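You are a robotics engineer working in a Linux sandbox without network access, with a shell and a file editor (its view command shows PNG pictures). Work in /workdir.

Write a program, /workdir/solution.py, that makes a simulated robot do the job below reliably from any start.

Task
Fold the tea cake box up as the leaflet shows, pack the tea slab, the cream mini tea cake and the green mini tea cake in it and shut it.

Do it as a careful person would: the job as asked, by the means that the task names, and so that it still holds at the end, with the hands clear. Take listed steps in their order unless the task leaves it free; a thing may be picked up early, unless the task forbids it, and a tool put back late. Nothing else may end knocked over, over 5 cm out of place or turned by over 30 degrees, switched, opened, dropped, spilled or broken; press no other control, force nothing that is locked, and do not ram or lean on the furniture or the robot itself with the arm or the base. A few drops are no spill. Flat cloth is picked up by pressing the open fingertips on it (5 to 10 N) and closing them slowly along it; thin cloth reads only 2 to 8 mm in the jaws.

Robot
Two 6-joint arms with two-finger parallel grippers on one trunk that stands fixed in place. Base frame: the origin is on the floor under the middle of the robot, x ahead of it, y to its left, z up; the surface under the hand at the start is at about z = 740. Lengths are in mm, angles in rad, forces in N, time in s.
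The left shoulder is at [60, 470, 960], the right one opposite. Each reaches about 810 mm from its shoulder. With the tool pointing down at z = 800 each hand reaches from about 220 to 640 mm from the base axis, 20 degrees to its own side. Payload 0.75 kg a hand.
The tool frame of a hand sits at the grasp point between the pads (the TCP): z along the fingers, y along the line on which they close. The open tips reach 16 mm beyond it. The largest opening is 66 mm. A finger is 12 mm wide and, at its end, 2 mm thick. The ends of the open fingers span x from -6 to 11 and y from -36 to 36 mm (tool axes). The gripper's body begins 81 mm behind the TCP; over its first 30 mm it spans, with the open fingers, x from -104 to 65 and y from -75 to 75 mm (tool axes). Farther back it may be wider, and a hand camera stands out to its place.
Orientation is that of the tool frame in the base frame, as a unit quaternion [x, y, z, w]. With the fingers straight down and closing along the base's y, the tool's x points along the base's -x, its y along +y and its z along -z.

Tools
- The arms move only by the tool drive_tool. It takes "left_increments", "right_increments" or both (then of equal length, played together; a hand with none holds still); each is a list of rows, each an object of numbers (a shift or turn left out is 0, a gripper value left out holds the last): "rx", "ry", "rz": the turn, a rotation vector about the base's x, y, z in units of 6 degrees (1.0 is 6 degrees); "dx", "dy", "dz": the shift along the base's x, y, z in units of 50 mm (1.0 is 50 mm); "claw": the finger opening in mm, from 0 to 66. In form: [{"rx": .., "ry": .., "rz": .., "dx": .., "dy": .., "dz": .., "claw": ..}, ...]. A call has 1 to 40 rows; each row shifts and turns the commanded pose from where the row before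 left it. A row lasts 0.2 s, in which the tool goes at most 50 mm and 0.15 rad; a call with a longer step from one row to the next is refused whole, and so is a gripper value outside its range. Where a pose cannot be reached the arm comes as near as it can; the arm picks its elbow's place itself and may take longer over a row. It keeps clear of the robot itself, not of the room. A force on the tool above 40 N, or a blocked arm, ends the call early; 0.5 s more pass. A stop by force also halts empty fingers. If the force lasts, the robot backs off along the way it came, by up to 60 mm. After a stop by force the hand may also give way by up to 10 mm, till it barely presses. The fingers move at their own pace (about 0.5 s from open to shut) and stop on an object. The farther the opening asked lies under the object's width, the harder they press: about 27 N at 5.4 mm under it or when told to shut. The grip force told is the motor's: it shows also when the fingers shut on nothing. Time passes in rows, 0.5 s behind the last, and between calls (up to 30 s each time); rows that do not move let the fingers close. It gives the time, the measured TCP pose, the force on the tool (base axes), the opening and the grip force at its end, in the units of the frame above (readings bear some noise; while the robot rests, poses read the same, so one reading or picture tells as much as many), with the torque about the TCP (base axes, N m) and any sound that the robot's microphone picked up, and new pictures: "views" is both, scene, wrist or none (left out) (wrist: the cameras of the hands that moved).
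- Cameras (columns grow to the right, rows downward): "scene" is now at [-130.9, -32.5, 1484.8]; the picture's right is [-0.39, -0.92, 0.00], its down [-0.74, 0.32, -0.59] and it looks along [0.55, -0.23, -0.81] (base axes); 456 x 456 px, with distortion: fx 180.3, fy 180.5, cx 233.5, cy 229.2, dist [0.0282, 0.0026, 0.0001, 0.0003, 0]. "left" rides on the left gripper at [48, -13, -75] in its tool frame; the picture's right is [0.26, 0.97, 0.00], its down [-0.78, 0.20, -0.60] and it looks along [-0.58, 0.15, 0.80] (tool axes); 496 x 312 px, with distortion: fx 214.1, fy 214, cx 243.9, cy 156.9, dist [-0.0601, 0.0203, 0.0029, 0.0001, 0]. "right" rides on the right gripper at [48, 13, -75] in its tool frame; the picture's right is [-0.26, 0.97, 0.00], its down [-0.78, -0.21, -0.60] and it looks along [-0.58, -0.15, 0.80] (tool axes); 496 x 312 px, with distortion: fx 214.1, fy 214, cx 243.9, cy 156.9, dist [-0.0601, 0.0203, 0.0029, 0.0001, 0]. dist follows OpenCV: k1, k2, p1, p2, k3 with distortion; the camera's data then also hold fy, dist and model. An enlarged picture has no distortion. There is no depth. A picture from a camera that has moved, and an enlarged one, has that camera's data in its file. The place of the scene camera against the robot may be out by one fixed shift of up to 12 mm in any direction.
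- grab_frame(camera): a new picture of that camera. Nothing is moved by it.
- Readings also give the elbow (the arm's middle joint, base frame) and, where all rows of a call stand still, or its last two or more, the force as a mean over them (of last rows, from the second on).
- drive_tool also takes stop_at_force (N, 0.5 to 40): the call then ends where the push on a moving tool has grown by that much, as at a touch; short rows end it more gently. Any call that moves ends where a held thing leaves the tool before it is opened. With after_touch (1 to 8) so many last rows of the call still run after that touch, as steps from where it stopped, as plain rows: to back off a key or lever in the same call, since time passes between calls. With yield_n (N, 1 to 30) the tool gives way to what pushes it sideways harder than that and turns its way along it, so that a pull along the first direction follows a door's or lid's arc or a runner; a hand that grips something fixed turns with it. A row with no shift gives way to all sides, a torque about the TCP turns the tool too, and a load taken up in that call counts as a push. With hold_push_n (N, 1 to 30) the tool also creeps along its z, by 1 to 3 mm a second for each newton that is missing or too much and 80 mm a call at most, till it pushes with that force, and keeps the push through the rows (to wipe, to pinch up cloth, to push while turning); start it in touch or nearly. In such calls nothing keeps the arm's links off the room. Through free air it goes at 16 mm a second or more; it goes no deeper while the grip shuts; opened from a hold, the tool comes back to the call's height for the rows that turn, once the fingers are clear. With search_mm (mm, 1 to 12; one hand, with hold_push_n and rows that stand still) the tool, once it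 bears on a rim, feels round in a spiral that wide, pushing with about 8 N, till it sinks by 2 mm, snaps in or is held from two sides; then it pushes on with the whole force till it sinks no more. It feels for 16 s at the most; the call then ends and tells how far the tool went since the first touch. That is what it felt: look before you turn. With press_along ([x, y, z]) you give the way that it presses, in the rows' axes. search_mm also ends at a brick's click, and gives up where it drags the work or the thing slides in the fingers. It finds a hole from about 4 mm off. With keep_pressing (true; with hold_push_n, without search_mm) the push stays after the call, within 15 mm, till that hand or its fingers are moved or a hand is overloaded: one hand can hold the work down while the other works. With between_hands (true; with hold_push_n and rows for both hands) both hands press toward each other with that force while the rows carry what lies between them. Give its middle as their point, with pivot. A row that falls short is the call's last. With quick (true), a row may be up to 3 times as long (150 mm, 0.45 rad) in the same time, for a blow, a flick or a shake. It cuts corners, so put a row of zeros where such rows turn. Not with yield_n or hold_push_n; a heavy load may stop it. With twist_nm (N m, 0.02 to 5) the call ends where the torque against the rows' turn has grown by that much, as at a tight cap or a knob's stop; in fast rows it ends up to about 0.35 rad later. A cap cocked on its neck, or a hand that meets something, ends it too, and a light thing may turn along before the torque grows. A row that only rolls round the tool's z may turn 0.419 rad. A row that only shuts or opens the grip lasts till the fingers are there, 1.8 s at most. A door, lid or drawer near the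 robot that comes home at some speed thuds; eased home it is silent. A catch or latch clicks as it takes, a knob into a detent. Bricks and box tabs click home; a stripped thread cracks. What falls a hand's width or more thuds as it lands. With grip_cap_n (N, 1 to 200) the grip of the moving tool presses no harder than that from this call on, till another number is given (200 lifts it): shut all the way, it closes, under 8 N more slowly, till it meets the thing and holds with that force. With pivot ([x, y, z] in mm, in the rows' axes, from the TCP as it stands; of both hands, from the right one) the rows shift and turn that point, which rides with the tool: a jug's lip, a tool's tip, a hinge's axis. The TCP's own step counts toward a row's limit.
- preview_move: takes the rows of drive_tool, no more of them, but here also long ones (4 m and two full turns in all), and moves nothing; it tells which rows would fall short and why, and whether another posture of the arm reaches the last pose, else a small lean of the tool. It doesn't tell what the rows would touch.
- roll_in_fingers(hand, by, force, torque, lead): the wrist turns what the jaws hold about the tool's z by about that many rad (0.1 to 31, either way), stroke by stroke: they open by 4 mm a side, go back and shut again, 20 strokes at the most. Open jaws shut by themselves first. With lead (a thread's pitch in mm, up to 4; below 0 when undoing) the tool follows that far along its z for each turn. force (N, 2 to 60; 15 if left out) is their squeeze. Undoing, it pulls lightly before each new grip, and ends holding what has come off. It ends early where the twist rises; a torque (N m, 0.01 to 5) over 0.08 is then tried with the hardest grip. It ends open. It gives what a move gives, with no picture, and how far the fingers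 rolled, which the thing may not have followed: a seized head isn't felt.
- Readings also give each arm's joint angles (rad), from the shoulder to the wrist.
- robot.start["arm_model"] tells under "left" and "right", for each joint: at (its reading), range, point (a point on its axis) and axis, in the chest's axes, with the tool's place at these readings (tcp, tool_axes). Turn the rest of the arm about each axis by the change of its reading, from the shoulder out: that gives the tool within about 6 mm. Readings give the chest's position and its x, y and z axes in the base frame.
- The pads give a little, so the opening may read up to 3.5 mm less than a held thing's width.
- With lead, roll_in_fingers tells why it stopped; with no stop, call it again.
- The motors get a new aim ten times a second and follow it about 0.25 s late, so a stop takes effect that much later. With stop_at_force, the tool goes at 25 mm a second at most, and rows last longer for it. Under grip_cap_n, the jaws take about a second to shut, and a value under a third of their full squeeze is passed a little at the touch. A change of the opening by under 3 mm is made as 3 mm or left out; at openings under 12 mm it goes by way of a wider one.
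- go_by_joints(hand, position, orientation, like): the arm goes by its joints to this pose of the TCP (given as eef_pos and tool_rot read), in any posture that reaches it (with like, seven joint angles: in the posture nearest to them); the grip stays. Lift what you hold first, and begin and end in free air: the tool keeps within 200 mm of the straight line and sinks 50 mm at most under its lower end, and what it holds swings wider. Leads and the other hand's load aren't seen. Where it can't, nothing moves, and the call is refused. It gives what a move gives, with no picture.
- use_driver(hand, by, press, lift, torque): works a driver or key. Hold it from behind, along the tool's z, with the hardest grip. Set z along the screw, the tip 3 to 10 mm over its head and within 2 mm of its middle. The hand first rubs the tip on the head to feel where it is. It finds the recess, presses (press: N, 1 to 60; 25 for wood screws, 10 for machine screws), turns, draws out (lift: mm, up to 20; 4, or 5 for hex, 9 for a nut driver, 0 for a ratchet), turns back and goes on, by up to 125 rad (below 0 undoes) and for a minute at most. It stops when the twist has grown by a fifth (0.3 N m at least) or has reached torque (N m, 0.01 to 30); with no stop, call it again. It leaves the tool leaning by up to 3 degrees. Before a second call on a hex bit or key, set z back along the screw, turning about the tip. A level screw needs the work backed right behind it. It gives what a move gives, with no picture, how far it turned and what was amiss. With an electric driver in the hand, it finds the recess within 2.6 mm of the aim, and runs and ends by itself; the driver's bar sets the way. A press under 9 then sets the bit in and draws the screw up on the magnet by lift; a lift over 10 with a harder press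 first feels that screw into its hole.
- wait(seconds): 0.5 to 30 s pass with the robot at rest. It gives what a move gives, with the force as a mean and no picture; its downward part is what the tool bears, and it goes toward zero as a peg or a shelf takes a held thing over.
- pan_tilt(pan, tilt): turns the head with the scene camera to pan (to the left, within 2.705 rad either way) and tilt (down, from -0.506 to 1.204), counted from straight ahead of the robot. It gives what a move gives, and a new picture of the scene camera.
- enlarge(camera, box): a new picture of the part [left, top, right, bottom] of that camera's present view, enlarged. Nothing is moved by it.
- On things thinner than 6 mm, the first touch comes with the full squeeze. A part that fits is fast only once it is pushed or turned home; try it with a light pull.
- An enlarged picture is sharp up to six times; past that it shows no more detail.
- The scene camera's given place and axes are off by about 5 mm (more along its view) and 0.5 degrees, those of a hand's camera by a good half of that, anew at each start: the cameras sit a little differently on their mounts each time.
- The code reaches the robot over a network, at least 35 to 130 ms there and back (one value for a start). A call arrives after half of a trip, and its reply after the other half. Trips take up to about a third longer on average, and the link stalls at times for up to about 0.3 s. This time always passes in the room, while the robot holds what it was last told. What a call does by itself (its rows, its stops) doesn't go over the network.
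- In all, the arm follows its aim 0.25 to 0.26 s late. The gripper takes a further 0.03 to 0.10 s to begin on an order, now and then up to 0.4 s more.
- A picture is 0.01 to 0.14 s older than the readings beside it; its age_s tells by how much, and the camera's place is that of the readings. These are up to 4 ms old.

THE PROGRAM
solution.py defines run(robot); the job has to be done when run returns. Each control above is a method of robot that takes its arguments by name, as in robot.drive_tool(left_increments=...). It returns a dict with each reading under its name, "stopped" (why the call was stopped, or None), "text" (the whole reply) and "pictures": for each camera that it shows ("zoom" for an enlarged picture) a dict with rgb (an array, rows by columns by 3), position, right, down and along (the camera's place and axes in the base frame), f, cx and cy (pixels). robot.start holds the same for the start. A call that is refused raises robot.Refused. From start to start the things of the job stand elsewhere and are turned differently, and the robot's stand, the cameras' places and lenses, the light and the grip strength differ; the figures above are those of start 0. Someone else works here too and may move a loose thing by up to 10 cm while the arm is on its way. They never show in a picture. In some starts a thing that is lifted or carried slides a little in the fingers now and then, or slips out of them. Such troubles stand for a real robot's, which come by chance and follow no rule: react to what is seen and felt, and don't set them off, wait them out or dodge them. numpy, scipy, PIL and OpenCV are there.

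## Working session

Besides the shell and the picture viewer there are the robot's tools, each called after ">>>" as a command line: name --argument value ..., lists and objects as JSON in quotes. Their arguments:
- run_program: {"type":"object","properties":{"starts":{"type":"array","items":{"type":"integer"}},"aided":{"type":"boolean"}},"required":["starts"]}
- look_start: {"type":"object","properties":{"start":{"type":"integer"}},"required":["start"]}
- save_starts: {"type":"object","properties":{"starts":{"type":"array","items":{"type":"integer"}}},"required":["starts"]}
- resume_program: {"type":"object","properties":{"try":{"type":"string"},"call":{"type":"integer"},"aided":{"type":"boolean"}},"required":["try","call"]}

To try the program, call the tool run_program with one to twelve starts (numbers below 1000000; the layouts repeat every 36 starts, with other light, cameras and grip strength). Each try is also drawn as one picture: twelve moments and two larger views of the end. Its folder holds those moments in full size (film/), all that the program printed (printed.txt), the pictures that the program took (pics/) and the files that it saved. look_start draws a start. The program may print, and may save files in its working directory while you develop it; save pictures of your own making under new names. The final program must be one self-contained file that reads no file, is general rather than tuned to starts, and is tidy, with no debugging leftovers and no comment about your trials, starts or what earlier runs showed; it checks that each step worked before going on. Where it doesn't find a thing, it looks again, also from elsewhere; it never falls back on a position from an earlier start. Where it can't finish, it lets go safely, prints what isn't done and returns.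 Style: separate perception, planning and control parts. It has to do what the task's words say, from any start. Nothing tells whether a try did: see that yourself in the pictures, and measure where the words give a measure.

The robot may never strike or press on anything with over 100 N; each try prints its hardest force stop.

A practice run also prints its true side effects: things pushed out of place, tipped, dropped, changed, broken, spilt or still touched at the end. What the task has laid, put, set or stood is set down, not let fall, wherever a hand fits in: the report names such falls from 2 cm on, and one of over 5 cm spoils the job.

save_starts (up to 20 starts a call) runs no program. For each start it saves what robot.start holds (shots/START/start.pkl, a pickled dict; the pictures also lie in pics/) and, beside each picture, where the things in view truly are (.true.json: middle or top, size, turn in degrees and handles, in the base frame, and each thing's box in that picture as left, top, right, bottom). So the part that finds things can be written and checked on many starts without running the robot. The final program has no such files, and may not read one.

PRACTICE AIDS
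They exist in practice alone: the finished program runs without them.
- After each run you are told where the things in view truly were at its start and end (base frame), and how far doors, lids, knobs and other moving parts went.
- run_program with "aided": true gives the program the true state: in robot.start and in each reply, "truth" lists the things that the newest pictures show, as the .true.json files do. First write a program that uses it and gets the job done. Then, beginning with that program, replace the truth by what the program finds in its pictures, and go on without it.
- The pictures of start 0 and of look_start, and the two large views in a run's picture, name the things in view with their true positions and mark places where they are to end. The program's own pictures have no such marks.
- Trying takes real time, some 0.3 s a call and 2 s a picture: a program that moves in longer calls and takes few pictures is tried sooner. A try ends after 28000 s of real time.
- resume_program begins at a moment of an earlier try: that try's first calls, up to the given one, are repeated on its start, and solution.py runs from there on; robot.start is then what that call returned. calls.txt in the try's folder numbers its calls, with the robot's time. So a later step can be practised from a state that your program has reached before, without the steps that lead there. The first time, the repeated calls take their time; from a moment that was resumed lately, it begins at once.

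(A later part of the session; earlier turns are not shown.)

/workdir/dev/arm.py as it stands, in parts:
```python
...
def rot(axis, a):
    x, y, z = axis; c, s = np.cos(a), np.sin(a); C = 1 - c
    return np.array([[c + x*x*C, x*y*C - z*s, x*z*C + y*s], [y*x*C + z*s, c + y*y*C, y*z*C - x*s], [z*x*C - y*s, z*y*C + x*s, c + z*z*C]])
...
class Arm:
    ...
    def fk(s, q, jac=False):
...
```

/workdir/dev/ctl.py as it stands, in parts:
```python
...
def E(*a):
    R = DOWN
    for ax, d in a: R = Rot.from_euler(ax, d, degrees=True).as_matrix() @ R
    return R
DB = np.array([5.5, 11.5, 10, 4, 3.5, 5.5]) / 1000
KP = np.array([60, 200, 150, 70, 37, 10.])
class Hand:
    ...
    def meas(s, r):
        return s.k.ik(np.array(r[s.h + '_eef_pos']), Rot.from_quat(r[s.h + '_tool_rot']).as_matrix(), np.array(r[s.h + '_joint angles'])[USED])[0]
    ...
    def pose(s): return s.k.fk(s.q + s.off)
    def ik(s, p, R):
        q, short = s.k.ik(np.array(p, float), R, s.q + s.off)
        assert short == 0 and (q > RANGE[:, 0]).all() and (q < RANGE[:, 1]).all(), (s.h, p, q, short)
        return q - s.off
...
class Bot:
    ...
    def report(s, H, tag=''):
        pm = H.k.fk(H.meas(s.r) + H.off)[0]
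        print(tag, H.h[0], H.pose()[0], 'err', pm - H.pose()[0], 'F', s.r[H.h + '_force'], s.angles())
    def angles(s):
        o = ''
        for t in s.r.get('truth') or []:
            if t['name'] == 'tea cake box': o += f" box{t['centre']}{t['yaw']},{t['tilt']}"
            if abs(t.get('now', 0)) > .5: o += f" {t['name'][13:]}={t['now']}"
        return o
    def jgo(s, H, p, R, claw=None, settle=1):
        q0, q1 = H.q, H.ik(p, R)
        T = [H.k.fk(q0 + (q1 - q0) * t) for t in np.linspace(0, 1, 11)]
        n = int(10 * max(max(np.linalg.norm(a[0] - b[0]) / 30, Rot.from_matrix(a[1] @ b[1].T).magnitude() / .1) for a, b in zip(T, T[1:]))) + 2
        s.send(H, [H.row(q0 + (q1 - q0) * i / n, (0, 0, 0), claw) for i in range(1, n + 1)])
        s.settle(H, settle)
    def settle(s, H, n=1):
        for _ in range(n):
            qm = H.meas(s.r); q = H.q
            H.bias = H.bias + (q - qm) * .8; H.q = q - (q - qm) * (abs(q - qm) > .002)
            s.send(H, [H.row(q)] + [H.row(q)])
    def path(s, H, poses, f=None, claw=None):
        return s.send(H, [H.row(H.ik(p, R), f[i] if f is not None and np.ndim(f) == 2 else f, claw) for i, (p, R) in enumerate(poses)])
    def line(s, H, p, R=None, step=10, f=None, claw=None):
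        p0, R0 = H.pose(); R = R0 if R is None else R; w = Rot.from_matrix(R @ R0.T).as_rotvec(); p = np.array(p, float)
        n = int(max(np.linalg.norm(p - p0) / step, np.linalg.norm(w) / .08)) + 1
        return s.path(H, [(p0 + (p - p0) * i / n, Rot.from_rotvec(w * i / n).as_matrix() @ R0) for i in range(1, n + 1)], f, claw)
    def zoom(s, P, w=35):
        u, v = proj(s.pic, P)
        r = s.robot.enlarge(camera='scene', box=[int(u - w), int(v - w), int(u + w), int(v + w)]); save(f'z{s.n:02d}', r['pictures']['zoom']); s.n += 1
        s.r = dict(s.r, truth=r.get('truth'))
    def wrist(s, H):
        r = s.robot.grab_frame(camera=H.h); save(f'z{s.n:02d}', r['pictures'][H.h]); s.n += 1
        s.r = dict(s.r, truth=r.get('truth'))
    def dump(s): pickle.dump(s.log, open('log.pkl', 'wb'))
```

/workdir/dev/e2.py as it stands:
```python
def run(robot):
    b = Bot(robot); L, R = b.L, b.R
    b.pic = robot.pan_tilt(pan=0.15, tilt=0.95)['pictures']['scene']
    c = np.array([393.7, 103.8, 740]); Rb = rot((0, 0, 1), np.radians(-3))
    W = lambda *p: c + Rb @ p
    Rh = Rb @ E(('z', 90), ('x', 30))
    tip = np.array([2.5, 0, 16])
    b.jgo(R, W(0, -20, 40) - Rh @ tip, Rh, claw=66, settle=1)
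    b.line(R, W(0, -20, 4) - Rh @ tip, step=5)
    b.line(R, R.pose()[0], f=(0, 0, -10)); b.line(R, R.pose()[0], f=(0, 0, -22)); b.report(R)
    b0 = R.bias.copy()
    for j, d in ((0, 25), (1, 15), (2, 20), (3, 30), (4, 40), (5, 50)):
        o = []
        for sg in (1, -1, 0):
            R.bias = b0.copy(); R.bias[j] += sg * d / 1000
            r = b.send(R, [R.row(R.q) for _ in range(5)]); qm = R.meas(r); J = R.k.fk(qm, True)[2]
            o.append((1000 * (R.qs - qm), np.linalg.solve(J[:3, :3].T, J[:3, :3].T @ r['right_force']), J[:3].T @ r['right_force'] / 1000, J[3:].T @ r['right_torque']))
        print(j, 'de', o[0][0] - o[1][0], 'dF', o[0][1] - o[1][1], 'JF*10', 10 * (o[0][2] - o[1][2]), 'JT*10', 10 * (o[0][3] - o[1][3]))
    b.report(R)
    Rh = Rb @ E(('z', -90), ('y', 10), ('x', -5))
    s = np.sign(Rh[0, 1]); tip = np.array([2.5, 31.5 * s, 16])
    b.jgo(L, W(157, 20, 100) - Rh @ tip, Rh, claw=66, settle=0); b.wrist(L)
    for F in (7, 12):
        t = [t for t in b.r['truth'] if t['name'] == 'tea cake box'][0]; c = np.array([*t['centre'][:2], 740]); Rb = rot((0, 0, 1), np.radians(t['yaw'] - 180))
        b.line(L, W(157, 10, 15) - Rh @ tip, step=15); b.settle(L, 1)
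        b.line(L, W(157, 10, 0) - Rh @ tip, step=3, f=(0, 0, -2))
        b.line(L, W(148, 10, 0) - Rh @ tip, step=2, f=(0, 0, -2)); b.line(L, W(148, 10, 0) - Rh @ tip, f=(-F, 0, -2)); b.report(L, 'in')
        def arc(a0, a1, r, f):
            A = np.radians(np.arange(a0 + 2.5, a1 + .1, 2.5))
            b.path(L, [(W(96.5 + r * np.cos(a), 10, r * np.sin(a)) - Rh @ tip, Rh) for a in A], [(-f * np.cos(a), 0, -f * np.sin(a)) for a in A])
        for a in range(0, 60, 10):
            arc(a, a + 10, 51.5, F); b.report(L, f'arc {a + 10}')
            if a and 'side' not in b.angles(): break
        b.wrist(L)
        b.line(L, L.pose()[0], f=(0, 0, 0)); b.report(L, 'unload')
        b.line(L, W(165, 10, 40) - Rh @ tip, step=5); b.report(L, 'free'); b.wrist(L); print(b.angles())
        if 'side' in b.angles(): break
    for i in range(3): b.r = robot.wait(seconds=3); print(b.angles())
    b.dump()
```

>>> run_program --starts '[5]' --aided true

```text
start 5: the program crashed; ended at 39 s after 24 calls; force stops 1, the hardest at 40 N; side effects: none; picture: runs/008_start5/film.png
truly, at the start (base frame, mm): tea cake box middle [394.0, 104.0, 741.0], turned 177.0 degrees; tea slab middle [381.0, -268.0, 750.0], turned 155.0 degrees; tea cake box inside top [393.0, 102.0, 743.0], turned 177.0 degrees; mini tea cake middle [490.0, -294.0, 750.0], turned -36.0 degrees; mini tea cake middle [350.0, -437.0, 750.0], turned 154.0 degrees; tea cake box back wall middle [389.0, 12.0, 741.0], turned to -0.0 degrees (shut 90.0, open 0.0); tea cake box right back ear middle [268.0, 19.0, 741.0], turned to 0.0 degrees (shut 90.0, open 0.0); tea cake box right side middle [272.0, 110.0, 741.0], turned to 0.0 degrees (shut 90.0, open 0.0); tea cake box lid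 middle [385.0, -74.0, 741.0], turned to -0.0 degrees (shut 90.0, open 0.0); tea cake box right lid wing middle [274.0, -71.0, 741.0], turned to 0.0 degrees (shut 90.0, open 0.0); tea cake box front wall middle [398.0, 196.0, 741.0], turned to -0.0 degrees (shut 90.0, open 0.0); tea cake box right front ear middle [277.0, 202.0, 741.0], turned to -0.0 degrees (shut 90.0, open 0.0); tea cake box left back ear middle [510.0, 7.0, 741.0], turned to 0.0 degrees (shut 90.0, open 0.0); tea cake box left side middle [515.0, 98.0, 741.0], turned to 0.0 degrees (shut 90.0, open 0.0); tea cake box wall top middle [400.0, 224.0, 741.0], turned to -0.0 degrees (shut 90.0, open 0.0); tea cake box left lid wing middle [495.0, -83.0, 741.0], turned to 0.0 degrees (shut 90.0, open 0.0)
truly, at the end (base frame, mm): tea cake box middle [392.0, 103.0, 741.0], turned 177.0 degrees; tea slab middle [381.0, -268.0, 750.0], turned 155.0 degrees; tea cake box inside top [392.0, 101.0, 743.0], turned 177.0 degrees; mini tea cake middle [490.0, -294.0, 750.0], turned -36.0 degrees; mini tea cake middle [350.0, -437.0, 750.0], turned 154.0 degrees; tea cake box back wall middle [388.0, 11.0, 742.0], turned to 0.1 degrees (shut 90.0, open 0.0); tea cake box front wall middle [397.0, 194.0, 742.0], turned to 0.6 degrees (shut 90.0, open 0.0); tea cake box left side middle [514.0, 97.0, 742.0], turned to 0.2 degrees (shut 90.0, open 0.0); tea cake box right side middle [271.0, 108.0, 742.0], turned to 0.1 degrees (shut 90.0, open 0.0); tea cake box left back ear middle [509.0, 6.0, 742.0], turned to 0.2 degrees (shut 90.0, open 0.0); tea cake box wall top middle [398.0, 223.0, 742.0], turned to -0.0 degrees (shut 90.0, open 0.0); tea cake box right back ear middle [267.0, 17.0, 742.0], turned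 to 0.1 degrees (shut 90.0, open 0.0); tea cake box lid middle [384.0, -76.0, 742.0], turned to -0.1 degrees (shut 90.0, open 0.0); tea cake box left front ear middle [518.0, 189.0, 742.0], turned to 0.0 degrees (shut 90.0, open 0.0); tea cake box right front ear middle [275.0, 201.0, 742.0], turned to 0.0 degrees (shut 90.0, open 0.0); tea cake box inner wall middle [399.0, 250.0, 742.0], turned to -0.0 degrees (shut 90.0, open 0.0)
truly, parts that move: tea cake box back wall turns from 90 (shut) to 0 (open) degrees: -0 at the start, -0 to 0.2 on the way, 0.1 at the end; tea cake box right back ear turns from 90 (shut) to 0 (open) degrees: 0 at the start, 0 to 0.1 on the way, 0.1 at the end; tea cake box right side turns from 90 (shut) to 0 (open) degrees: 0 at the start, 0 to 0.1 on the way, 0.1 at the end; tea cake box lid turns from 90 (shut) to 0 (open) degrees: -0 at the start, -0.2 to -0 on the way, -0.1 at the end; tea cake box right lid wing turns from 90 (shut) to 0 (open) degrees: 0 at the start, 0 to 0 on the way, 0 at the end; tea cake box front wall turns from 90 (shut) to 0 (open) degrees: -0 at the start, -0 to 0.6 on the way, 0.6 at the end; tea cake box right front ear turns from 90 (shut) to 0 (open) degrees: -0 at the start, -0 to -0 on the way, 0 at the end; tea cake box left back ear turns from 90 (shut) to 0 (open) degrees: 0 at the start, 0 to 0.2 on the way, 0.2 at the end
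 r [392.3  78.  759.1] err [1.5 0.7 2.4] F [1.9, 1.3, 26.3]  box[394.0, 104.0, 741.0]177.0,0
0 de [49.6  0.8 -2.6 -1.   3.7  1.3] dF [ 5.4 -1.4  1.1] JF*10 [-34.3 -11.2 -10.3  -5.1  -7.8  -0. ] JT*10 [0.1 3.2 3.2 0.3 3.  0.9]
1 de [-0.3 28.2  2.2  0.4 -0.2 -0.7] dF [-1.9 -6.5 11.9] JF*10 [-11.3 -63.6 -22.6   1.6   1.9  -0. ] JT*10 [-0.8  0.9  0.9 -2.2 -0.1 -0.3]
2 de [-0.1  1.3 36.4 -0.7  4.6 -1.3] dF [13.4 18.5  3.4] JF*10 [-11.7 -67.1 -82.    7.4 -42.6  -0. ] JT*10 [ 3.   1.8  1.8 -1.2  2.8 -2. ]
3 de [ 8.6 -2.   0.6 17.8 -4.1 14.7] dF [ 1.4 -0.6 -0.7] JF*10 [-9.7  3.8  1.5 -0.4 -0.1 -0. ] JT*10 [-1.3 -5.2 -5.2 -9.6 -7.4 -5.3]
!! stopped in row 3 (right hand): the force on the tool passed its limit at 40 N (the readings are from after the stop); the commanded pose is now the measured one []
4 de [ 13.5  85.3  21.2 -42.1  49.   47.2] dF [ 5.1  6.9 25.5] JF*10 [  -4.9 -178.8 -115.1   15.4  -30.7   -0. ] JT*10 [ 1.  -8.8 -8.8 -7.5 -9.  -6.5]
5 de [ 0.5 -0.6 -0.1  0.9  3.4 12.8] dF [-1.7 -2.  -0. ] JF*10 [ 2.6  5.   7.9 -0.4  4.8  0. ] JT*10 [ 0.3 -1.4 -1.4 -1.  -1.4 -1. ]
 r [392.1  76.5 762.4] err [3.9 2.7 5.9] F [-0.5, -1.7, -0.4]  box[392.0, 103.0, 741.0]177.0,0 front wall=0.6
Traceback (most recent call last):
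  File "solution.py", line 140, in run
    b.jgo(L, W(157, 20, 100) - Rh @ tip, Rh, claw=66, settle=0); b.wrist(L)
    ~~~~~^^^^^^^^^^^^^^^^^^^^^^^^^^^^^^^^^^^^^^^^^^^^^^^^^^^^^^
  File "solution.py", line 95, in jgo
    q0, q1 = H.q, H.ik(p, R)
                  ~~~~^^^^^^
  File "solution.py", line 62, in ik
    assert short == 0 and (q > RANGE[:, 0]).all() and (q < RANGE[:, 1]).all(), (s.h, p, q, short)
           ^^^^^^^^^^^^^^^^^^^^^^^^^^^^^^^^^^^^^^^^^^^^^^^^^^^^^^^^^^^^^^^^^^
AssertionError: ('left', array([523.3, 116.4, 861.4]), array([ 0.6,  1.2,  0.2,  0.2,  1.8, -1. ]), np.float64(4.66707811511219))
```

```bash
cd /workdir; sed -i 's/KP = np.array(\[60, 200, 150, 70, 37, 10.\])/KP = np.array([69, 230, 225, 70, 40, 10.])/' dev/ctl.py
python3 - <<'EOF'
s=open('/workdir/dev/e2.py').read()
i=s.index("    b0 = R.bias.copy()"); j=s.index("    Rh = Rb @ E(('z', -90), ('y', 10)")
s=s[:i]+s[j:]
s=s.replace("('y', 10), ('x', -5)","('y', 8), ('x', -18)").replace("-22","-20").replace("W(157, 20, 100)","W(157, 20, 70)").replace("(7, 12)","(6, 10)")
open('/workdir/dev/e2.py','w').write(s)
EOF
cat dev/arm.py dev/ctl.py dev/e2.py > solution.py
```

```text
(no output)
```

>>> run_program --starts '[5]' --aided true

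```text
start 5: the program crashed; ended at 18 s after 14 calls; force stops 1, the hardest at 40 N; side effects: cake box is still touched; picture: runs/009_start5/film.png
truly, at the start (base frame, mm): tea cake box middle [394.0, 104.0, 741.0], turned 177.0 degrees; tea slab middle [381.0, -268.0, 750.0], turned 155.0 degrees; tea cake box inside top [393.0, 102.0, 743.0], turned 177.0 degrees; mini tea cake middle [490.0, -294.0, 750.0], turned -36.0 degrees; mini tea cake middle [350.0, -437.0, 750.0], turned 154.0 degrees; tea cake box back wall middle [389.0, 12.0, 741.0], turned to -0.0 degrees (shut 90.0, open 0.0); tea cake box right back ear middle [268.0, 19.0, 741.0], turned to 0.0 degrees (shut 90.0, open 0.0); tea cake box right side middle [272.0, 110.0, 741.0], turned to 0.0 degrees (shut 90.0, open 0.0); tea cake box lid middle [385.0, -74.0, 741.0], turned to -0.0 degrees (shut 90.0, open 0.0); tea cake box right lid wing middle [274.0, -71.0, 741.0], turned to 0.0 degrees (shut 90.0, open 0.0); tea cake box front wall middle [398.0, 196.0, 741.0], turned to -0.0 degrees (shut 90.0, open 0.0); tea cake box right front ear middle [277.0, 202.0, 741.0], turned to -0.0 degrees (shut 90.0, open 0.0); tea cake box left back ear middle [510.0, 7.0, 741.0], turned to 0.0 degrees (shut 90.0, open 0.0); tea cake box left side middle [515.0, 98.0, 741.0], turned to 0.0 degrees (shut 90.0, open 0.0); tea cake box wall top middle [400.0, 224.0, 741.0], turned to -0.0 degrees (shut 90.0, open 0.0); tea cake box left lid wing middle [495.0, -83.0, 741.0], turned to 0.0 degrees (shut 90.0, open 0.0)
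truly, at the end (base frame, mm): tea cake box middle [396.0, 104.0, 741.0], turned 177.0 degrees; tea slab middle [381.0, -268.0, 750.0], turned 155.0 degrees; tea cake box inside top [396.0, 102.0, 743.0], turned 177.0 degrees; mini tea cake middle [350.0, -437.0, 750.0], turned 154.0 degrees; tea cake box back wall middle [392.0, 12.0, 741.0], turned to 0.0 degrees (shut 90.0, open 0.0); tea cake box front wall middle [401.0, 195.0, 742.0], turned to 0.0 degrees (shut 90.0, open 0.0); tea cake box right side middle [275.0, 110.0, 742.0], turned to 0.1 degrees (shut 90.0, open 0.0); tea cake box left side middle [518.0, 98.0, 742.0], turned to 0.1 degrees (shut 90.0, open 0.0); tea cake box right back ear middle [270.0, 19.0, 742.0], turned to 0.1 degrees (shut 90.0, open 0.0); tea cake box left back ear middle [513.0, 6.0, 742.0], turned to 0.1 degrees (shut 90.0, open 0.0); tea cake box wall top middle [403.0, 224.0, 742.0], turned to -0.0 degrees (shut 90.0, open 0.0); tea cake box lid middle [387.0, -74.0, 742.0], turned to -0.0 degrees (shut 90.0, open 0.0); tea cake box right front ear middle [280.0, 202.0, 742.0], turned to -0.0 degrees (shut 90.0, open 0.0); tea cake box left front ear middle [522.0, 190.0, 742.0], turned to -0.0 degrees (shut 90.0, open 0.0); tea cake box inner wall middle [404.0, 252.0, 742.0], turned to -0.0 degrees (shut 90.0, open 0.0); tea cake box right lid wing middle [277.0, -72.0, 742.0], turned to -0.0 degrees (shut 90.0, open 0.0)
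truly, parts that move: tea cake box back wall turns from 90 (shut) to 0 (open) degrees: -0 at the start, -0 to 0.1 on the way, 0 at the end; tea cake box right back ear turns from 90 (shut) to 0 (open) degrees: 0 at the start, 0 to 0.1 on the way, 0.1 at the end; tea cake box right side turns from 90 (shut) to 0 (open) degrees: 0 at the start, 0 to 0.1 on the way, 0.1 at the end; tea cake box lid turns from 90 (shut) to 0 (open) degrees: -0 at the start, -0 to -0 on the way, -0 at the end; tea cake box right lid wing turns from 90 (shut) to 0 (open) degrees: 0 at the start, 0 to 0 on the way, -0 at the end; tea cake box front wall turns from 90 (shut) to 0 (open) degrees: -0 at the start, -0 to -0 on the way, 0 at the end; tea cake box right front ear turns from 90 (shut) to 0 (open) degrees: -0 at the start, -0 to -0 on the way, -0 at the end; tea cake box left back ear turns from 90 (shut) to 0 (open) degrees: 0 at the start, 0 to 0.1 on the way, 0.1 at the end
 r [392.3  78.  759.1] err [1.  2.1 2.7] F [-2.4, -1.5, 20.6]  box[394.0, 105.0, 741.0]177.0,0
!! stopped in row 10 (right hand): the force on the tool passed its limit at 40 N (the readings are from after the stop); the commanded pose is now the measured one []
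!! None ['row 1 (row 1: the arm would meet the other arm; short by 19.0 mm and 0.0 rad)']
!! None ['row 1 (row 1: the arm would meet the other arm; short by 11.0 mm and 0.017 rad)']
!! None ['row 1 (row 1: the arm would meet the other arm; short by 13.0 mm and 0.017 rad)']
!! None ['row 1 (row 1: the arm would meet the other arm; short by 27.0 mm and 0.07 rad)']
in l [419.4  68.2 924. ] err [0. 0. 0.] F [6.7, -4.3, 3.2]  box[396.0, 104.0, 741.0]177.0,0
Traceback (most recent call last):
  File "solution.py", line 141, in run
    arc(a, a + 10, 51.5, F); b.report(L, f'arc {a + 10}')
    ~~~^^^^^^^^^^^^^^^^^^^^
  File "solution.py", line 139, in arc
    b.path(L, [(W(96.5 + r * np.cos(a), 10, r * np.sin(a)) - Rh @ tip, Rh) for a in A], [(-f * np.cos(a), 0, -f * np.sin(a)) for a in A])
    ~~~~~~^^^^^^^^^^^^^^^^^^^^^^^^^^^^^^^^^^^^^^^^^^^^^^^^^^^^^^^^^^^^^^^^^^^^^^^^^^^^^^^^^^^^^^^^^^^^^^^^^^^^^^^^^^^^^^^^^^^^^^^^^^^^^^^
  File "solution.py", line 106, in path
    return s.send(H, [H.row(H.ik(p, R), f[i] if f is not None and np.ndim(f) == 2 else f, claw) for i, (p, R) in enumerate(poses)])
           ~~~~~~^^^^^^^^^^^^^^^^^^^^^^^^^^^^^^^^^^^^^^^^^^^^^^^^^^^^^^^^^^^^^^^^^^^^^^^^^^^^^^^^^^^^^^^^^^^^^^^^^^^^^^^^^^^^^^^^^^
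  File "solution.py", line 79, in send
    s.r = r = s.robot.drive_tool(**{H.h + '_increments': rows[i:i + 40]}, **kw)
              ~~~~~~~~~~~~~~~~~~^^^^^^^^^^^^^^^^^^^^^^^^^^^^^^^^^^^^^^^^^^^^^^^
Refused: row 1 steps farther than a row can; nothing moved
```

```bash
cd /workdir
python3 - <<'EOF'
s=open('/workdir/dev/e2.py').read()
s=s.replace("E(('z', 90), ('x', 30))","E(('z', -90), ('x', 22))").replace("W(0, -20, ","W(30, -55, ").replace("W(157, 20, 70)","W(157, 25, 70)").replace(", 10, ",", 25, ").replace("range(0, 60, 25)","range(0, 60, 10)")
open('/workdir/dev/e2.py','w').write(s)
EOF
cat dev/arm.py dev/ctl.py dev/e2.py > solution.py; for g in osmesa egl; do MUJOCO_GL=$g python3 -c "
import mujoco
m=mujoco.MjModel.from_xml_string('<mujoco><worldbody><light pos=\"0 0 2\"/><geom size=\".1\"/></worldbody></mujoco>'); d=mujoco.MjData(m); r=mujoco.Renderer(m); r.update_scene(d); print(r.render().shape)" 2>&1 | tail -1; done; cat dev/e2.py
```

```text
AttributeError: 'NoneType' object has no attribute 'glGetError'
AttributeError: 'NoneType' object has no attribute 'eglQueryString'
def run(robot):
    b = Bot(robot); L, R = b.L, b.R
    b.pic = robot.pan_tilt(pan=0.15, tilt=0.95)['pictures']['scene']
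    c = np.array([393.7, 103.8, 740]); Rb = rot((0, 0, 1), np.radians(-3))
    W = lambda *p: c + Rb @ p
    Rh = Rb @ E(('z', -90), ('x', 22))
    tip = np.array([2.5, 0, 16])
    b.jgo(R, W(30, -55, 40) - Rh @ tip, Rh, claw=66, settle=1)
    b.line(R, W(30, -55, 4) - Rh @ tip, step=5)
    b.line(R, R.pose()[0], f=(0, 0, -10)); b.line(R, R.pose()[0], f=(0, 0, -20)); b.report(R)
    Rh = Rb @ E(('z', -90), ('y', 8), ('x', -18))
    s = np.sign(Rh[0, 1]); tip = np.array([2.5, 31.5 * s, 16])
    b.jgo(L, W(157, 25, 70) - Rh @ tip, Rh, claw=66, settle=0); b.wrist(L)
    for F in (6, 10):
        t = [t for t in b.r['truth'] if t['name'] == 'tea cake box'][0]; c = np.array([*t['centre'][:2], 740]); Rb = rot((0, 0, 1), np.radians(t['yaw'] - 180))
        b.line(L, W(157, 25, 15) - Rh @ tip, step=15); b.settle(L, 1)
        b.line(L, W(157, 25, 0) - Rh @ tip, step=3, f=(0, 0, -2))
        b.line(L, W(148, 25, 0) - Rh @ tip, step=2, f=(0, 0, -2)); b.line(L, W(148, 25, 0) - Rh @ tip, f=(-F, 0, -2)); b.report(L, 'in')
        def arc(a0, a1, r, f):
            A = np.radians(np.arange(a0 + 2.5, a1 + .1, 2.5))
            b.path(L, [(W(96.5 + r * np.cos(a), 25, r * np.sin(a)) - Rh @ tip, Rh) for a in A], [(-f * np.cos(a), 0, -f * np.sin(a)) for a in A])
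        for a in range(0, 60, 10):
            arc(a, a + 10, 51.5, F); b.report(L, f'arc {a + 10}')
            if a and 'side' not in b.angles(): break
        b.wrist(L)
        b.line(L, L.pose()[0], f=(0, 0, 0)); b.report(L, 'unload')
        b.line(L, W(165, 25, 40) - Rh @ tip, step=5); b.report(L, 'free'); b.wrist(L); print(b.angles())
        if 'side' in b.angles(): break
    for i in range(3): b.r = robot.wait(seconds=3); print(b.angles())
    b.dump()
```

>>> run_program --starts '[5]' --aided true

```text
start 5: the program ran to its end; ended at 53 s after 35 calls; force stops 0; side effects: cake box is still touched; cake box back is still touched; picture: runs/010_start5/film.png
truly, at the start (base frame, mm): tea cake box middle [394.0, 104.0, 741.0], turned 177.0 degrees; tea slab middle [381.0, -268.0, 750.0], turned 155.0 degrees; tea cake box inside top [393.0, 102.0, 743.0], turned 177.0 degrees; mini tea cake middle [490.0, -294.0, 750.0], turned -36.0 degrees; mini tea cake middle [350.0, -437.0, 750.0], turned 154.0 degrees; tea cake box back wall middle [389.0, 12.0, 741.0], turned to -0.0 degrees (shut 90.0, open 0.0); tea cake box right back ear middle [268.0, 19.0, 741.0], turned to 0.0 degrees (shut 90.0, open 0.0); tea cake box right side middle [272.0, 110.0, 741.0], turned to 0.0 degrees (shut 90.0, open 0.0); tea cake box lid middle [385.0, -74.0, 741.0], turned to -0.0 degrees (shut 90.0, open 0.0); tea cake box right lid wing middle [274.0, -71.0, 741.0], turned to 0.0 degrees (shut 90.0, open 0.0); tea cake box front wall middle [398.0, 196.0, 741.0], turned to -0.0 degrees (shut 90.0, open 0.0); tea cake box right front ear middle [277.0, 202.0, 741.0], turned to -0.0 degrees (shut 90.0, open 0.0); tea cake box left back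 ear middle [510.0, 7.0, 741.0], turned to 0.0 degrees (shut 90.0, open 0.0); tea cake box left side middle [515.0, 98.0, 741.0], turned to 0.0 degrees (shut 90.0, open 0.0); tea cake box wall top middle [400.0, 224.0, 741.0], turned to -0.0 degrees (shut 90.0, open 0.0); tea cake box left lid wing middle [495.0, -83.0, 741.0], turned to 0.0 degrees (shut 90.0, open 0.0)
truly, at the end (base frame, mm): tea cake box middle [384.0, 102.0, 741.0], turned -177.0 degrees; tea slab middle [381.0, -268.0, 750.0], turned 155.0 degrees; tea cake box inside top [384.0, 100.0, 743.0], turned -177.0 degrees; mini tea cake middle [490.0, -294.0, 750.0], turned -36.0 degrees; mini tea cake middle [350.0, -437.0, 750.0], turned 154.0 degrees; tea cake box back wall middle [389.0, 10.0, 741.0], turned to 0.2 degrees (shut 90.0, open 0.0); tea cake box left side middle [505.0, 109.0, 742.0], turned to 0.2 degrees (shut 90.0, open 0.0); tea cake box left back ear middle [510.0, 18.0, 742.0], turned to 1.4 degrees (shut 90.0, open 0.0); tea cake box left front ear middle [499.0, 201.0, 742.0], turned to -0.0 degrees (shut 90.0, open 0.0); tea cake box lid middle [394.0, -76.0, 742.0], turned to -0.2 degrees (shut 90.0, open 0.0); tea cake box left lid wing middle [505.0, -73.0, 742.0], turned to 0.0 degrees (shut 90.0, open 0.0); tea cake box right back ear middle [268.0, 3.0, 742.0], turned to 1.1 degrees (shut 90.0, open 0.0); tea cake box front wall middle [378.0, 193.0, 742.0], turned to -0.0 degrees (shut 90.0, open 0.0); tea cake box right side middle [262.0, 95.0, 742.0], turned to 0.0 degrees (shut 90.0, open 0.0); tea cake box right lid wing middle [284.0, -86.0, 742.0], turned to -0.0 degrees (shut 90.0, open 0.0); leaflet middle [645.0, 285.0, 873.0], turned -81.0 degrees
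truly, parts that move: tea cake box back wall turns from 90 (shut) to 0 (open) degrees: -0 at the start, -0 to 1.9 on the way, 0.2 at the end; tea cake box right back ear turns from 90 (shut) to 0 (open) degrees: 0 at the start, 0 to 1.7 on the way, 1.1 at the end; tea cake box right side turns from 90 (shut) to 0 (open) degrees: 0 at the start, 0 to 0 on the way, 0 at the end; tea cake box lid turns from 90 (shut) to 0 (open) degrees: -0 at the start, -0.2 to -0 on the way, -0.2 at the end; tea cake box right lid wing turns from 90 (shut) to 0 (open) degrees: 0 at the start, 0 to 0 on the way, -0 at the end; tea cake box front wall turns from 90 (shut) to 0 (open) degrees: -0 at the start, -0.2 to -0 on the way, -0 at the end; tea cake box right front ear turns from 90 (shut) to 0 (open) degrees: -0 at the start, -0 to -0 on the way, -0 at the end; tea cake box left back ear turns from 90 (shut) to 0 (open) degrees: 0 at the start, 0 to 1.4 on the way, 1.4 at the end
 r [420.3  39.  757.9] err [ 3.6 -2.4  0.9] F [-2.2, -0.5, 22.7]  box[396.0, 107.0, 741.0]178.0,0
in l [516.1 132.2 760. ] err [-2.3  0.3  2.2] F [10.5, -1.4, 4.1]  box[396.0, 107.0, 741.0]178.0,0
arc 10 l [515.3 132.2 769. ] err [-4.3  1.1 -5. ] F [14.7, -3.9, -2.4]  box[394.0, 106.0, 741.0]179.0,0 left side=1.7
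arc 20 l [513.  132.3 777.6] err [-4.5  2.4 -7.1] F [16.5, -4.0, -4.1]  box[392.0, 106.0, 742.0]179.0,1 left side=7.9 back wall=0.9 right back ear=0.7
arc 30 l [509.2 132.4 785.8] err [-3.6  3.9 -9.5] F [16.9, -4.4, -3.5]  box[390.0, 105.0, 743.0]-180.0,2 left side=12.6 back wall=1.9 left back ear=1.0 right back ear=1.7
arc 40 l [504.  132.6 793.1] err [-18.9  -8.7 -13.4] F [9.1, -5.1, -2.2]  box[390.0, 105.0, 742.0]-180.0,0 left back ear=1.4 right back ear=1.2
unload l [504.  132.6 793.1] err [-7.2 -2.8 -9.1] F [1.3, -0.8, -3.6]  box[390.0, 105.0, 742.0]-180.0,0 left back ear=1.4 right back ear=1.2
free l [533.  131.6 800. ] err [ 0.5  0.2 -1.6] F [-9.9, 5.5, 1.1]  box[390.0, 105.0, 742.0]-180.0,0 left back ear=1.4 right back ear=1.1
 box[390.0, 105.0, 742.0]-180.0,0 left back ear=1.4 right back ear=1.1
in l [509.3 135.4 760. ] err [-5.   1.4  2.3] F [15.7, -2.2, 0.1]  box[389.0, 105.0, 741.0]-179.0,0 left side=0.9 left back ear=1.4 right back ear=1.1
arc 10 l [508.5 135.4 769. ] err [-9.4  3.1 -3.1] F [15.8, -3.4, -2.9]  box[385.0, 102.0, 741.0]-177.0,0 left side=1.1 left back ear=1.4 right back ear=1.1
arc 20 l [506.2 135.4 777.6] err [-30.2 -11.2 -10.6] F [9.1, -4.9, -2.3]  box[384.0, 102.0, 741.0]-177.0,0 left back ear=1.4 right back ear=1.1
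unload l [506.2 135.4 777.6] err [-8.   0.8 -4.7] F [1.6, -1.3, -2.2]  box[384.0, 102.0, 741.0]-177.0,0 left back ear=1.4 right back ear=1.1
free l [526.3 135.4 800. ] err [ 1.5 -0.5  1.7] F [-10.9, 5.0, 0.8]  box[384.0, 102.0, 741.0]-177.0,0 left back ear=1.4 right back ear=1.1
 box[384.0, 102.0, 741.0]-177.0,0 left back ear=1.4 right back ear=1.1
 box[384.0, 102.0, 741.0]-177.0,0 left back ear=1.4 right back ear=1.1
 box[384.0, 102.0, 741.0]-177.0,0 left back ear=1.4 right back ear=1.1
 box[384.0, 102.0, 741.0]-177.0,0 left back ear=1.4 right back ear=1.1
```

```bash
cd /workdir; cat > dev/e3.py <<'EOF'
def run(robot):
    b = Bot(robot); L, R = b.L, b.R
    b.pic = robot.pan_tilt(pan=0.15, tilt=0.95)['pictures']['scene']
    c = np.array([393.7, 103.8, 740]); Rb = rot((0, 0, 1), np.radians(-3))
    W = lambda *p: c + Rb @ p
    Rh = Rb @ E(('z', 90), ('x', 35))
    tip = np.array([2.5, 0, 16])
    b.jgo(R, W(0, -5, 40) - Rh @ tip, Rh, claw=66, settle=1)
    b.line(R, W(0, -5, 6) - Rh @ tip, step=5)
    b.line(R, R.pose()[0], f=(0, 0, -8)); b.line(R, R.pose()[0], f=(0, 0, -16)); b.report(R)
    Rh = Rb @ E(('x', -55))
    tip = np.array([2.5, 33.5, 16])
    b.jgo(L, W(0, 190, 70) - Rh @ tip, Rh, claw=66, settle=0)
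    b.line(L, W(0, 185, 12) - Rh @ tip, step=15); b.settle(L, 1)
    b.line(L, W(0, 182, 0) - Rh @ tip, step=3, f=(0, 0, -3)); b.report(L, 'down'); b.wrist(L)
    b.line(L, W(0, 173, 0) - Rh @ tip, step=2, f=(0, -1, -3)); b.report(L, 'in'); b.wrist(L)
    def under(tag):
        b.line(L, W(0, 173, 0) - Rh @ tip, step=2, f=(0, -3, -3)); b.report(L, tag + ' push3')
        b.line(L, W(0, 173, 0) - Rh @ tip, step=2, f=(0, -6, -3)); b.report(L, tag + ' push6')
        return 'wall' in b.angles() and (L.k.fk(L.meas(b.r))[0] - L.pose()[0])[1] < -6
    ok = under('T1'); b.wrist(L)
    if not ok:
        for z in (5, 10, 15, 20, 25):
            b.line(L, W(0, 173, z) - Rh @ tip, step=1.5, f=(0, -6, 0)); b.report(L, 'lift')
        b.wrist(L)
        b.line(L, W(0, 173, 10) - Rh @ tip, step=1.5, f=(0, -4, 0)); b.report(L, 'lower')
        b.line(L, W(0, 173, 0) - Rh @ tip, step=1, f=(0, -1, 0)); b.report(L, 'lower')
        b.line(L, W(0, 180, 0) - Rh @ tip, step=1.5, f=(0, 0, -2)); b.report(L, 'back'); b.wrist(L)
        ok = under('T2'); b.wrist(L)
    if not ok:
        b.line(L, W(0, 180, 0) - Rh @ tip, step=1.5, f=(0, 0, -2))
        Z = lambda a: rot((0, 0, 1), np.radians(a))
        Y = lambda a: rot(Rb[:, 1], np.radians(a))
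        t2 = tip + [5, 0, 0]
        R1 = Z(-15) @ Rh
        b.line(L, W(-5, 180, 0) - R1 @ t2, R1, f=(0, 0, -2))
        b.line(L, W(-5, 175, 0) - R1 @ t2, R1, step=2, f=(0, -3, -2)); b.report(L, 'T3 in')
        S = [Y(-a) @ R1 for a in np.arange(2.5, 25.1, 2.5)]
        b.path(L, [(W(-5, 175, 0) - r @ t2, r) for r in S], f=(0, -3, -2)); b.report(L, 'T3 roll'); b.wrist(L)
        S = [Z(a) @ S[-1] for a in np.arange(4, 41, 4)]
        b.path(L, [(W(-5, 175 - .7 * i, 0) - r @ t2, r) for i, r in enumerate(S)], f=(0, -3, -2)); b.report(L, 'T3 yaw'); b.wrist(L)
        b.line(L, W(-5, 160, 0) - S[-1] @ t2, step=2, f=(0, -2, -2)); b.report(L, 'T3 on'); b.wrist(L)
    b.zoom(W(0, 150, 20))
    b.dump()
EOF
cat dev/arm.py dev/ctl.py dev/e3.py > solution.py; python3 - <<'EOF'
exec(open('/workdir/solution.py').read())
a=Arm('left'); c=np.array([394,280,740]); Z=lambda a: rot((0,0,1),np.radians(a)); Y=lambda a: rot((0,1,0),np.radians(a))
Rh=E(('x',-55)); t2=np.array([7.5,33.5,16]); t1=np.array([-2.5,33.5,16])
for R in (Rh,Z(-15)@Rh,Y(-25)@Z(-15)@Rh,Z(40)@Y(-25)@Z(-15)@Rh):
    print(np.degrees(a.ik(c-R@t2,R)[0]), 'c1-c2',R@(t1-t2), 'lowest', [round((R@(np.array(p)-t2))[2]) for p in ([28,75,-75],[-20,75,-75],[27,59,-50],[-27,59,-50],[-115,22,-100],[62,0,-80])])
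EOF
```

```text
[  5.4  36.2 120.7  79.3  56.1 -61.9] c1-c2 [10.  0.  0.] lowest [18, 18, 17, 17, 76, 83]
[  6.   39.7 111.   64.1  64.1 -57.5] c1-c2 [ 9.7 -2.6  0. ] lowest [18, 18, 17, 17, 76, 83]
[  7.2  33.  127.   85.   51.4 -95.5] c1-c2 [ 8.8 -2.6  4.1] lowest [19, 38, 15, 37, 129, 59]
[  21.6   28.8  143.2  152.2   45.2 -116.2] c1-c2 [8.4 3.6 4.1] lowest [19, 38, 15, 37, 129, 59]
```

>>> run_program --starts '[5]' --aided true

```text
start 5: the program ran to its end; ended at 50 s after 39 calls; force stops 0; side effects: cake box is still touched; cake box inner is still touched; picture: runs/011_start5/film.png
truly, at the start (base frame, mm): tea cake box middle [394.0, 104.0, 741.0], turned 177.0 degrees; tea slab middle [381.0, -268.0, 750.0], turned 155.0 degrees; tea cake box inside top [393.0, 102.0, 743.0], turned 177.0 degrees; mini tea cake middle [490.0, -294.0, 750.0], turned -36.0 degrees; mini tea cake middle [350.0, -437.0, 750.0], turned 154.0 degrees; tea cake box back wall middle [389.0, 12.0, 741.0], turned to -0.0 degrees (shut 90.0, open 0.0); tea cake box right back ear middle [268.0, 19.0, 741.0], turned to 0.0 degrees (shut 90.0, open 0.0); tea cake box right side middle [272.0, 110.0, 741.0], turned to 0.0 degrees (shut 90.0, open 0.0); tea cake box lid middle [385.0, -74.0, 741.0], turned to -0.0 degrees (shut 90.0, open 0.0); tea cake box right lid wing middle [274.0, -71.0, 741.0], turned to 0.0 degrees (shut 90.0, open 0.0); tea cake box front wall middle [398.0, 196.0, 741.0], turned to -0.0 degrees (shut 90.0, open 0.0); tea cake box right front ear middle [277.0, 202.0, 741.0], turned to -0.0 degrees (shut 90.0, open 0.0); tea cake box left back ear middle [510.0, 7.0, 741.0], turned to 0.0 degrees (shut 90.0, open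 0.0); tea cake box left side middle [515.0, 98.0, 741.0], turned to 0.0 degrees (shut 90.0, open 0.0); tea cake box wall top middle [400.0, 224.0, 741.0], turned to -0.0 degrees (shut 90.0, open 0.0); tea cake box left lid wing middle [495.0, -83.0, 741.0], turned to 0.0 degrees (shut 90.0, open 0.0)
truly, at the end (base frame, mm): tea cake box middle [394.0, 104.0, 741.0], turned 177.0 degrees; tea slab middle [381.0, -268.0, 750.0], turned 155.0 degrees; tea cake box inside top [394.0, 103.0, 743.0], turned 177.0 degrees; mini tea cake middle [350.0, -437.0, 750.0], turned 154.0 degrees; tea cake box inner wall middle [401.0, 252.0, 742.0], turned to -0.0 degrees (shut 90.0, open 0.0); tea cake box wall top middle [400.0, 224.0, 742.0], turned to -0.0 degrees (shut 90.0, open 0.0); tea cake box front wall middle [399.0, 196.0, 741.0], turned to 0.0 degrees (shut 90.0, open 0.0); tea cake box back wall middle [390.0, 13.0, 741.0], turned to 0.1 degrees (shut 90.0, open 0.0); tea cake box right side middle [273.0, 110.0, 742.0], turned to 0.0 degrees (shut 90.0, open 0.0); tea cake box left side middle [516.0, 98.0, 742.0], turned to 0.1 degrees (shut 90.0, open 0.0); tea cake box right front ear middle [277.0, 202.0, 742.0], turned to -0.0 degrees (shut 90.0, open 0.0); tea cake box right back ear middle [269.0, 19.0, 742.0], turned to 0.1 degrees (shut 90.0, open 0.0); tea cake box left back ear middle [511.0, 7.0, 742.0], turned to 0.1 degrees (shut 90.0, open 0.0); tea cake box left front ear middle [520.0, 191.0, 742.0], turned to -0.0 degrees (shut 90.0, open 0.0); tea cake box lid middle [386.0, -74.0, 742.0], turned to -0.0 degrees (shut 90.0, open 0.0); tea cake box right lid wing middle [275.0, -71.0, 742.0], turned to -0.0 degrees (shut 90.0, open 0.0)
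truly, parts that move: tea cake box back wall turns from 90 (shut) to 0 (open) degrees: -0 at the start, -0 to 0.1 on the way, 0.1 at the end; tea cake box right back ear turns from 90 (shut) to 0 (open) degrees: 0 at the start, 0 to 0.1 on the way, 0.1 at the end; tea cake box right side turns from 90 (shut) to 0 (open) degrees: 0 at the start, 0 to 0 on the way, 0 at the end; tea cake box lid turns from 90 (shut) to 0 (open) degrees: -0 at the start, -0 to -0 on the way, -0 at the end; tea cake box right lid wing turns from 90 (shut) to 0 (open) degrees: 0 at the start, 0 to 0 on the way, -0 at the end; tea cake box front wall turns from 90 (shut) to 0 (open) degrees: -0 at the start, -0 to 1.5 on the way, 0 at the end; tea cake box right front ear turns from 90 (shut) to 0 (open) degrees: -0 at the start, -0 to -0 on the way, -0 at the end; tea cake box left back ear turns from 90 (shut) to 0 (open) degrees: 0 at the start, 0 to 0.1 on the way, 0.1 at the end
 r [393.1  91.7 760.5] err [-0.1  1.2  1.4] F [-1.6, -0.7, 21.4]  box[394.0, 105.0, 741.0]177.0,0
down l [405.4 279.3 776.6] err [-0.4  2.6  2.3] F [-8.9, 7.5, 16.3]  box[394.0, 105.0, 741.0]177.0,0
in l [404.9 270.3 776.6] err [ 2.9 10.1  2.6] F [-9.9, 11.9, 19.4]  box[394.0, 105.0, 741.0]177.0,0
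T1 push3 l [404.9 270.3 776.6] err [4.3 8.4 2.6] F [-7.1, 13.1, 16.6]  box[394.0, 105.0, 741.0]177.0,0
T1 push6 l [404.9 270.3 776.6] err [4.4 3.1 2.7] F [-3.3, 10.6, 12.7]  box[394.0, 105.0, 741.0]177.0,0
lift l [404.9 270.3 781.6] err [-0.7 -3.6  3. ] F [6.6, 4.5, -4.0]  box[394.0, 105.0, 741.0]177.0,0 wall top=0.6 front wall=1.5
lift l [404.9 270.3 786.6] err [ -9.8 -14.3   2.6] F [3.3, -1.6, -4.6]  box[394.0, 105.0, 741.0]177.0,0 inner wall=1.1 wall top=1.3 front wall=0.7
lift l [404.9 270.3 791.6] err [-10.4 -14.    2.2] F [2.5, 0.3, -4.3]  box[394.0, 105.0, 741.0]177.0,0 inner wall=1.1 wall top=1.3 front wall=0.7
lift l [404.9 270.3 796.6] err [ -9.7 -14.2   3.3] F [4.0, -0.8, -4.9]  box[394.0, 105.0, 741.0]177.0,0 inner wall=1.1 wall top=1.3 front wall=0.7
lift l [404.9 270.3 801.6] err [ -9.6 -14.5   2.5] F [4.5, -2.0, -4.5]  box[394.0, 105.0, 741.0]177.0,0 inner wall=1.1 wall top=1.3 front wall=0.7
lower l [404.9 270.3 786.6] err [ -6.2 -12.5   1.2] F [-4.3, -0.4, 4.6]  box[394.0, 105.0, 741.0]177.0,0 inner wall=1.1 wall top=1.3 front wall=0.7
lower l [404.9 270.3 776.6] err [-2.3 -6.6  5. ] F [-8.0, 2.2, 12.0]  box[394.0, 105.0, 741.0]177.0,0
back l [405.3 277.3 776.6] err [-1.1 -6.5  2.5] F [-1.3, -4.7, 6.9]  box[394.0, 105.0, 741.0]177.0,0
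T2 push3 l [404.9 270.3 776.6] err [-0.   0.7  2.5] F [-8.9, 9.1, 15.5]  box[394.0, 105.0, 741.0]177.0,0
T2 push6 l [404.9 270.3 776.6] err [ 1.1 -0.5  2.6] F [-4.2, 9.6, 14.0]  box[394.0, 105.0, 741.0]177.0,0
T3 in l [403.1 270.7 776.6] err [0.3 2.9 2.4] F [-7.2, 8.4, 13.0]  box[394.0, 105.0, 741.0]177.0,0
T3 roll l [387.1 271.5 775.6] err [ 1.  -2.2  3.6] F [3.5, 3.6, 1.8]  box[394.0, 105.0, 741.0]177.0,0
T3 yaw l [394.  260.  775.6] err [ 1.4 -0.6  4.7] F [4.2, 3.5, -0.2]  box[394.0, 105.0, 741.0]177.0,0
T3 on l [393.5 251.4 775.6] err [3.3 7.5 4.5] F [-9.0, 14.7, 15.2]  box[394.0, 104.0, 741.0]177.0,0
```

```bash
cd /workdir
cat > dev/e4.py <<'EOF'
def run(robot):
    b = Bot(robot); L, R = b.L, b.R
    b.pic = robot.pan_tilt(pan=0.15, tilt=0.95)['pictures']['scene']
    c = np.array([393.7, 103.8, 740]); Rb = rot((0, 0, 1), np.radians(-3))
    W = lambda *p: c + Rb @ p
    Rh = Rb @ E(('z', 90), ('x', 42))
    tip = np.array([2.5, 0, 16])
    b.jgo(R, W(0, -35, 40) - Rh @ tip, Rh, claw=66, settle=1)
    b.line(R, W(0, -35, 7) - Rh @ tip, step=5)
    b.line(R, R.pose()[0], f=(0, 0, -8)); b.line(R, R.pose()[0], f=(0, 0, -16)); b.report(R)
    Rh = Rb @ E(('x', -12))
    tip = np.array([2.5, 32, 16])
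    b.jgo(L, W(0, 190, 70) - Rh @ tip, Rh, claw=66, settle=0)
    b.line(L, W(0, 185, 12) - Rh @ tip, step=15); b.settle(L, 1)
    b.line(L, W(0, 182, 0) - Rh @ tip, step=3, f=(0, 0, -1)); b.report(L, 'down'); b.wrist(L)
    b.line(L, W(0, 172, 0) - Rh @ tip, step=2, f=(0, -2, -1)); b.line(L, W(0, 172, 0) - Rh @ tip, f=(0, -4, -1)); b.report(L, 'in')
    for z in (4, 8, 12, 16):
        b.line(L, W(0, 172 - z * .1, z) - Rh @ tip, step=1.5, f=(0, -4, 0)); b.report(L, 'lift')
    b.line(L, W(0, 190, 16) - Rh @ tip, step=3, f=(0, 0, 0)); b.report(L, 'off')
    Rh = Rb @ E(('x', -55)); tip = np.array([2.5, 33, 16])
    b.line(L, W(0, 190, 12) - Rh @ tip, Rh); b.settle(L, 1)
    b.line(L, W(0, 185, 1) - Rh @ tip, step=3); b.report(L, 'down')
    b.line(L, W(0, 155, 1) - Rh @ tip, step=3, f=(0, -2, 0)); b.report(L, 'under'); b.wrist(L)
    b.line(L, W(0, 125, 3) - Rh @ tip, step=4, f=(0, -2, 0)); b.report(L, 'under'); b.zoom(W(0, 130, 20))
    def P(a, r=42):
        a = np.radians(a); return W(0, 66.5 + r * np.cos(a) + 1.4 * np.sin(a), 1.4 + r * np.sin(a) - 1.4 * np.cos(a))
    def arc(a0, a1): b.path(L, [(P(a) - Rh @ tip, Rh) for a in np.linspace(a0, a1, int(abs(a1 - a0) / 5) + 2)], f=(0, 0, 0))
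    def out(): b.line(L, W(0, 185, 5) - Rh @ tip, step=8, f=(0, 0, 0)); b.report(L, 'released')
    out()
    for top in (45, 70, 95):
        b.line(L, P(8) - Rh @ tip, step=6); b.report(L, 'in')
        arc(8, top); b.report(L, f'at {top}'); b.zoom(W(0, 100, 20)); arc(top, 8); out()
    b.r = robot.wait(seconds=10); print(b.angles())
    b.line(L, W(0, 170, 40) - Rh @ tip); Rh = Rb @ E(('x', -48)); tip = np.array([2.5, 0, 16])
    b.line(L, W(0, 150, 30) - Rh @ tip, Rh, claw=0); b.line(L, P(40) - Rh @ tip)
    for top in (110, 125, 140):
        arc(40, top); b.report(L, f'at {top}'); b.zoom(W(0, 100, 20)); arc(top, 40); b.report(L, 'released')
    for i in range(3): b.r = robot.wait(seconds=5); print(b.angles())
    b.dump()
EOF
cat dev/arm.py dev/ctl.py dev/e4.py > solution.py
```

```text
(no output)
```

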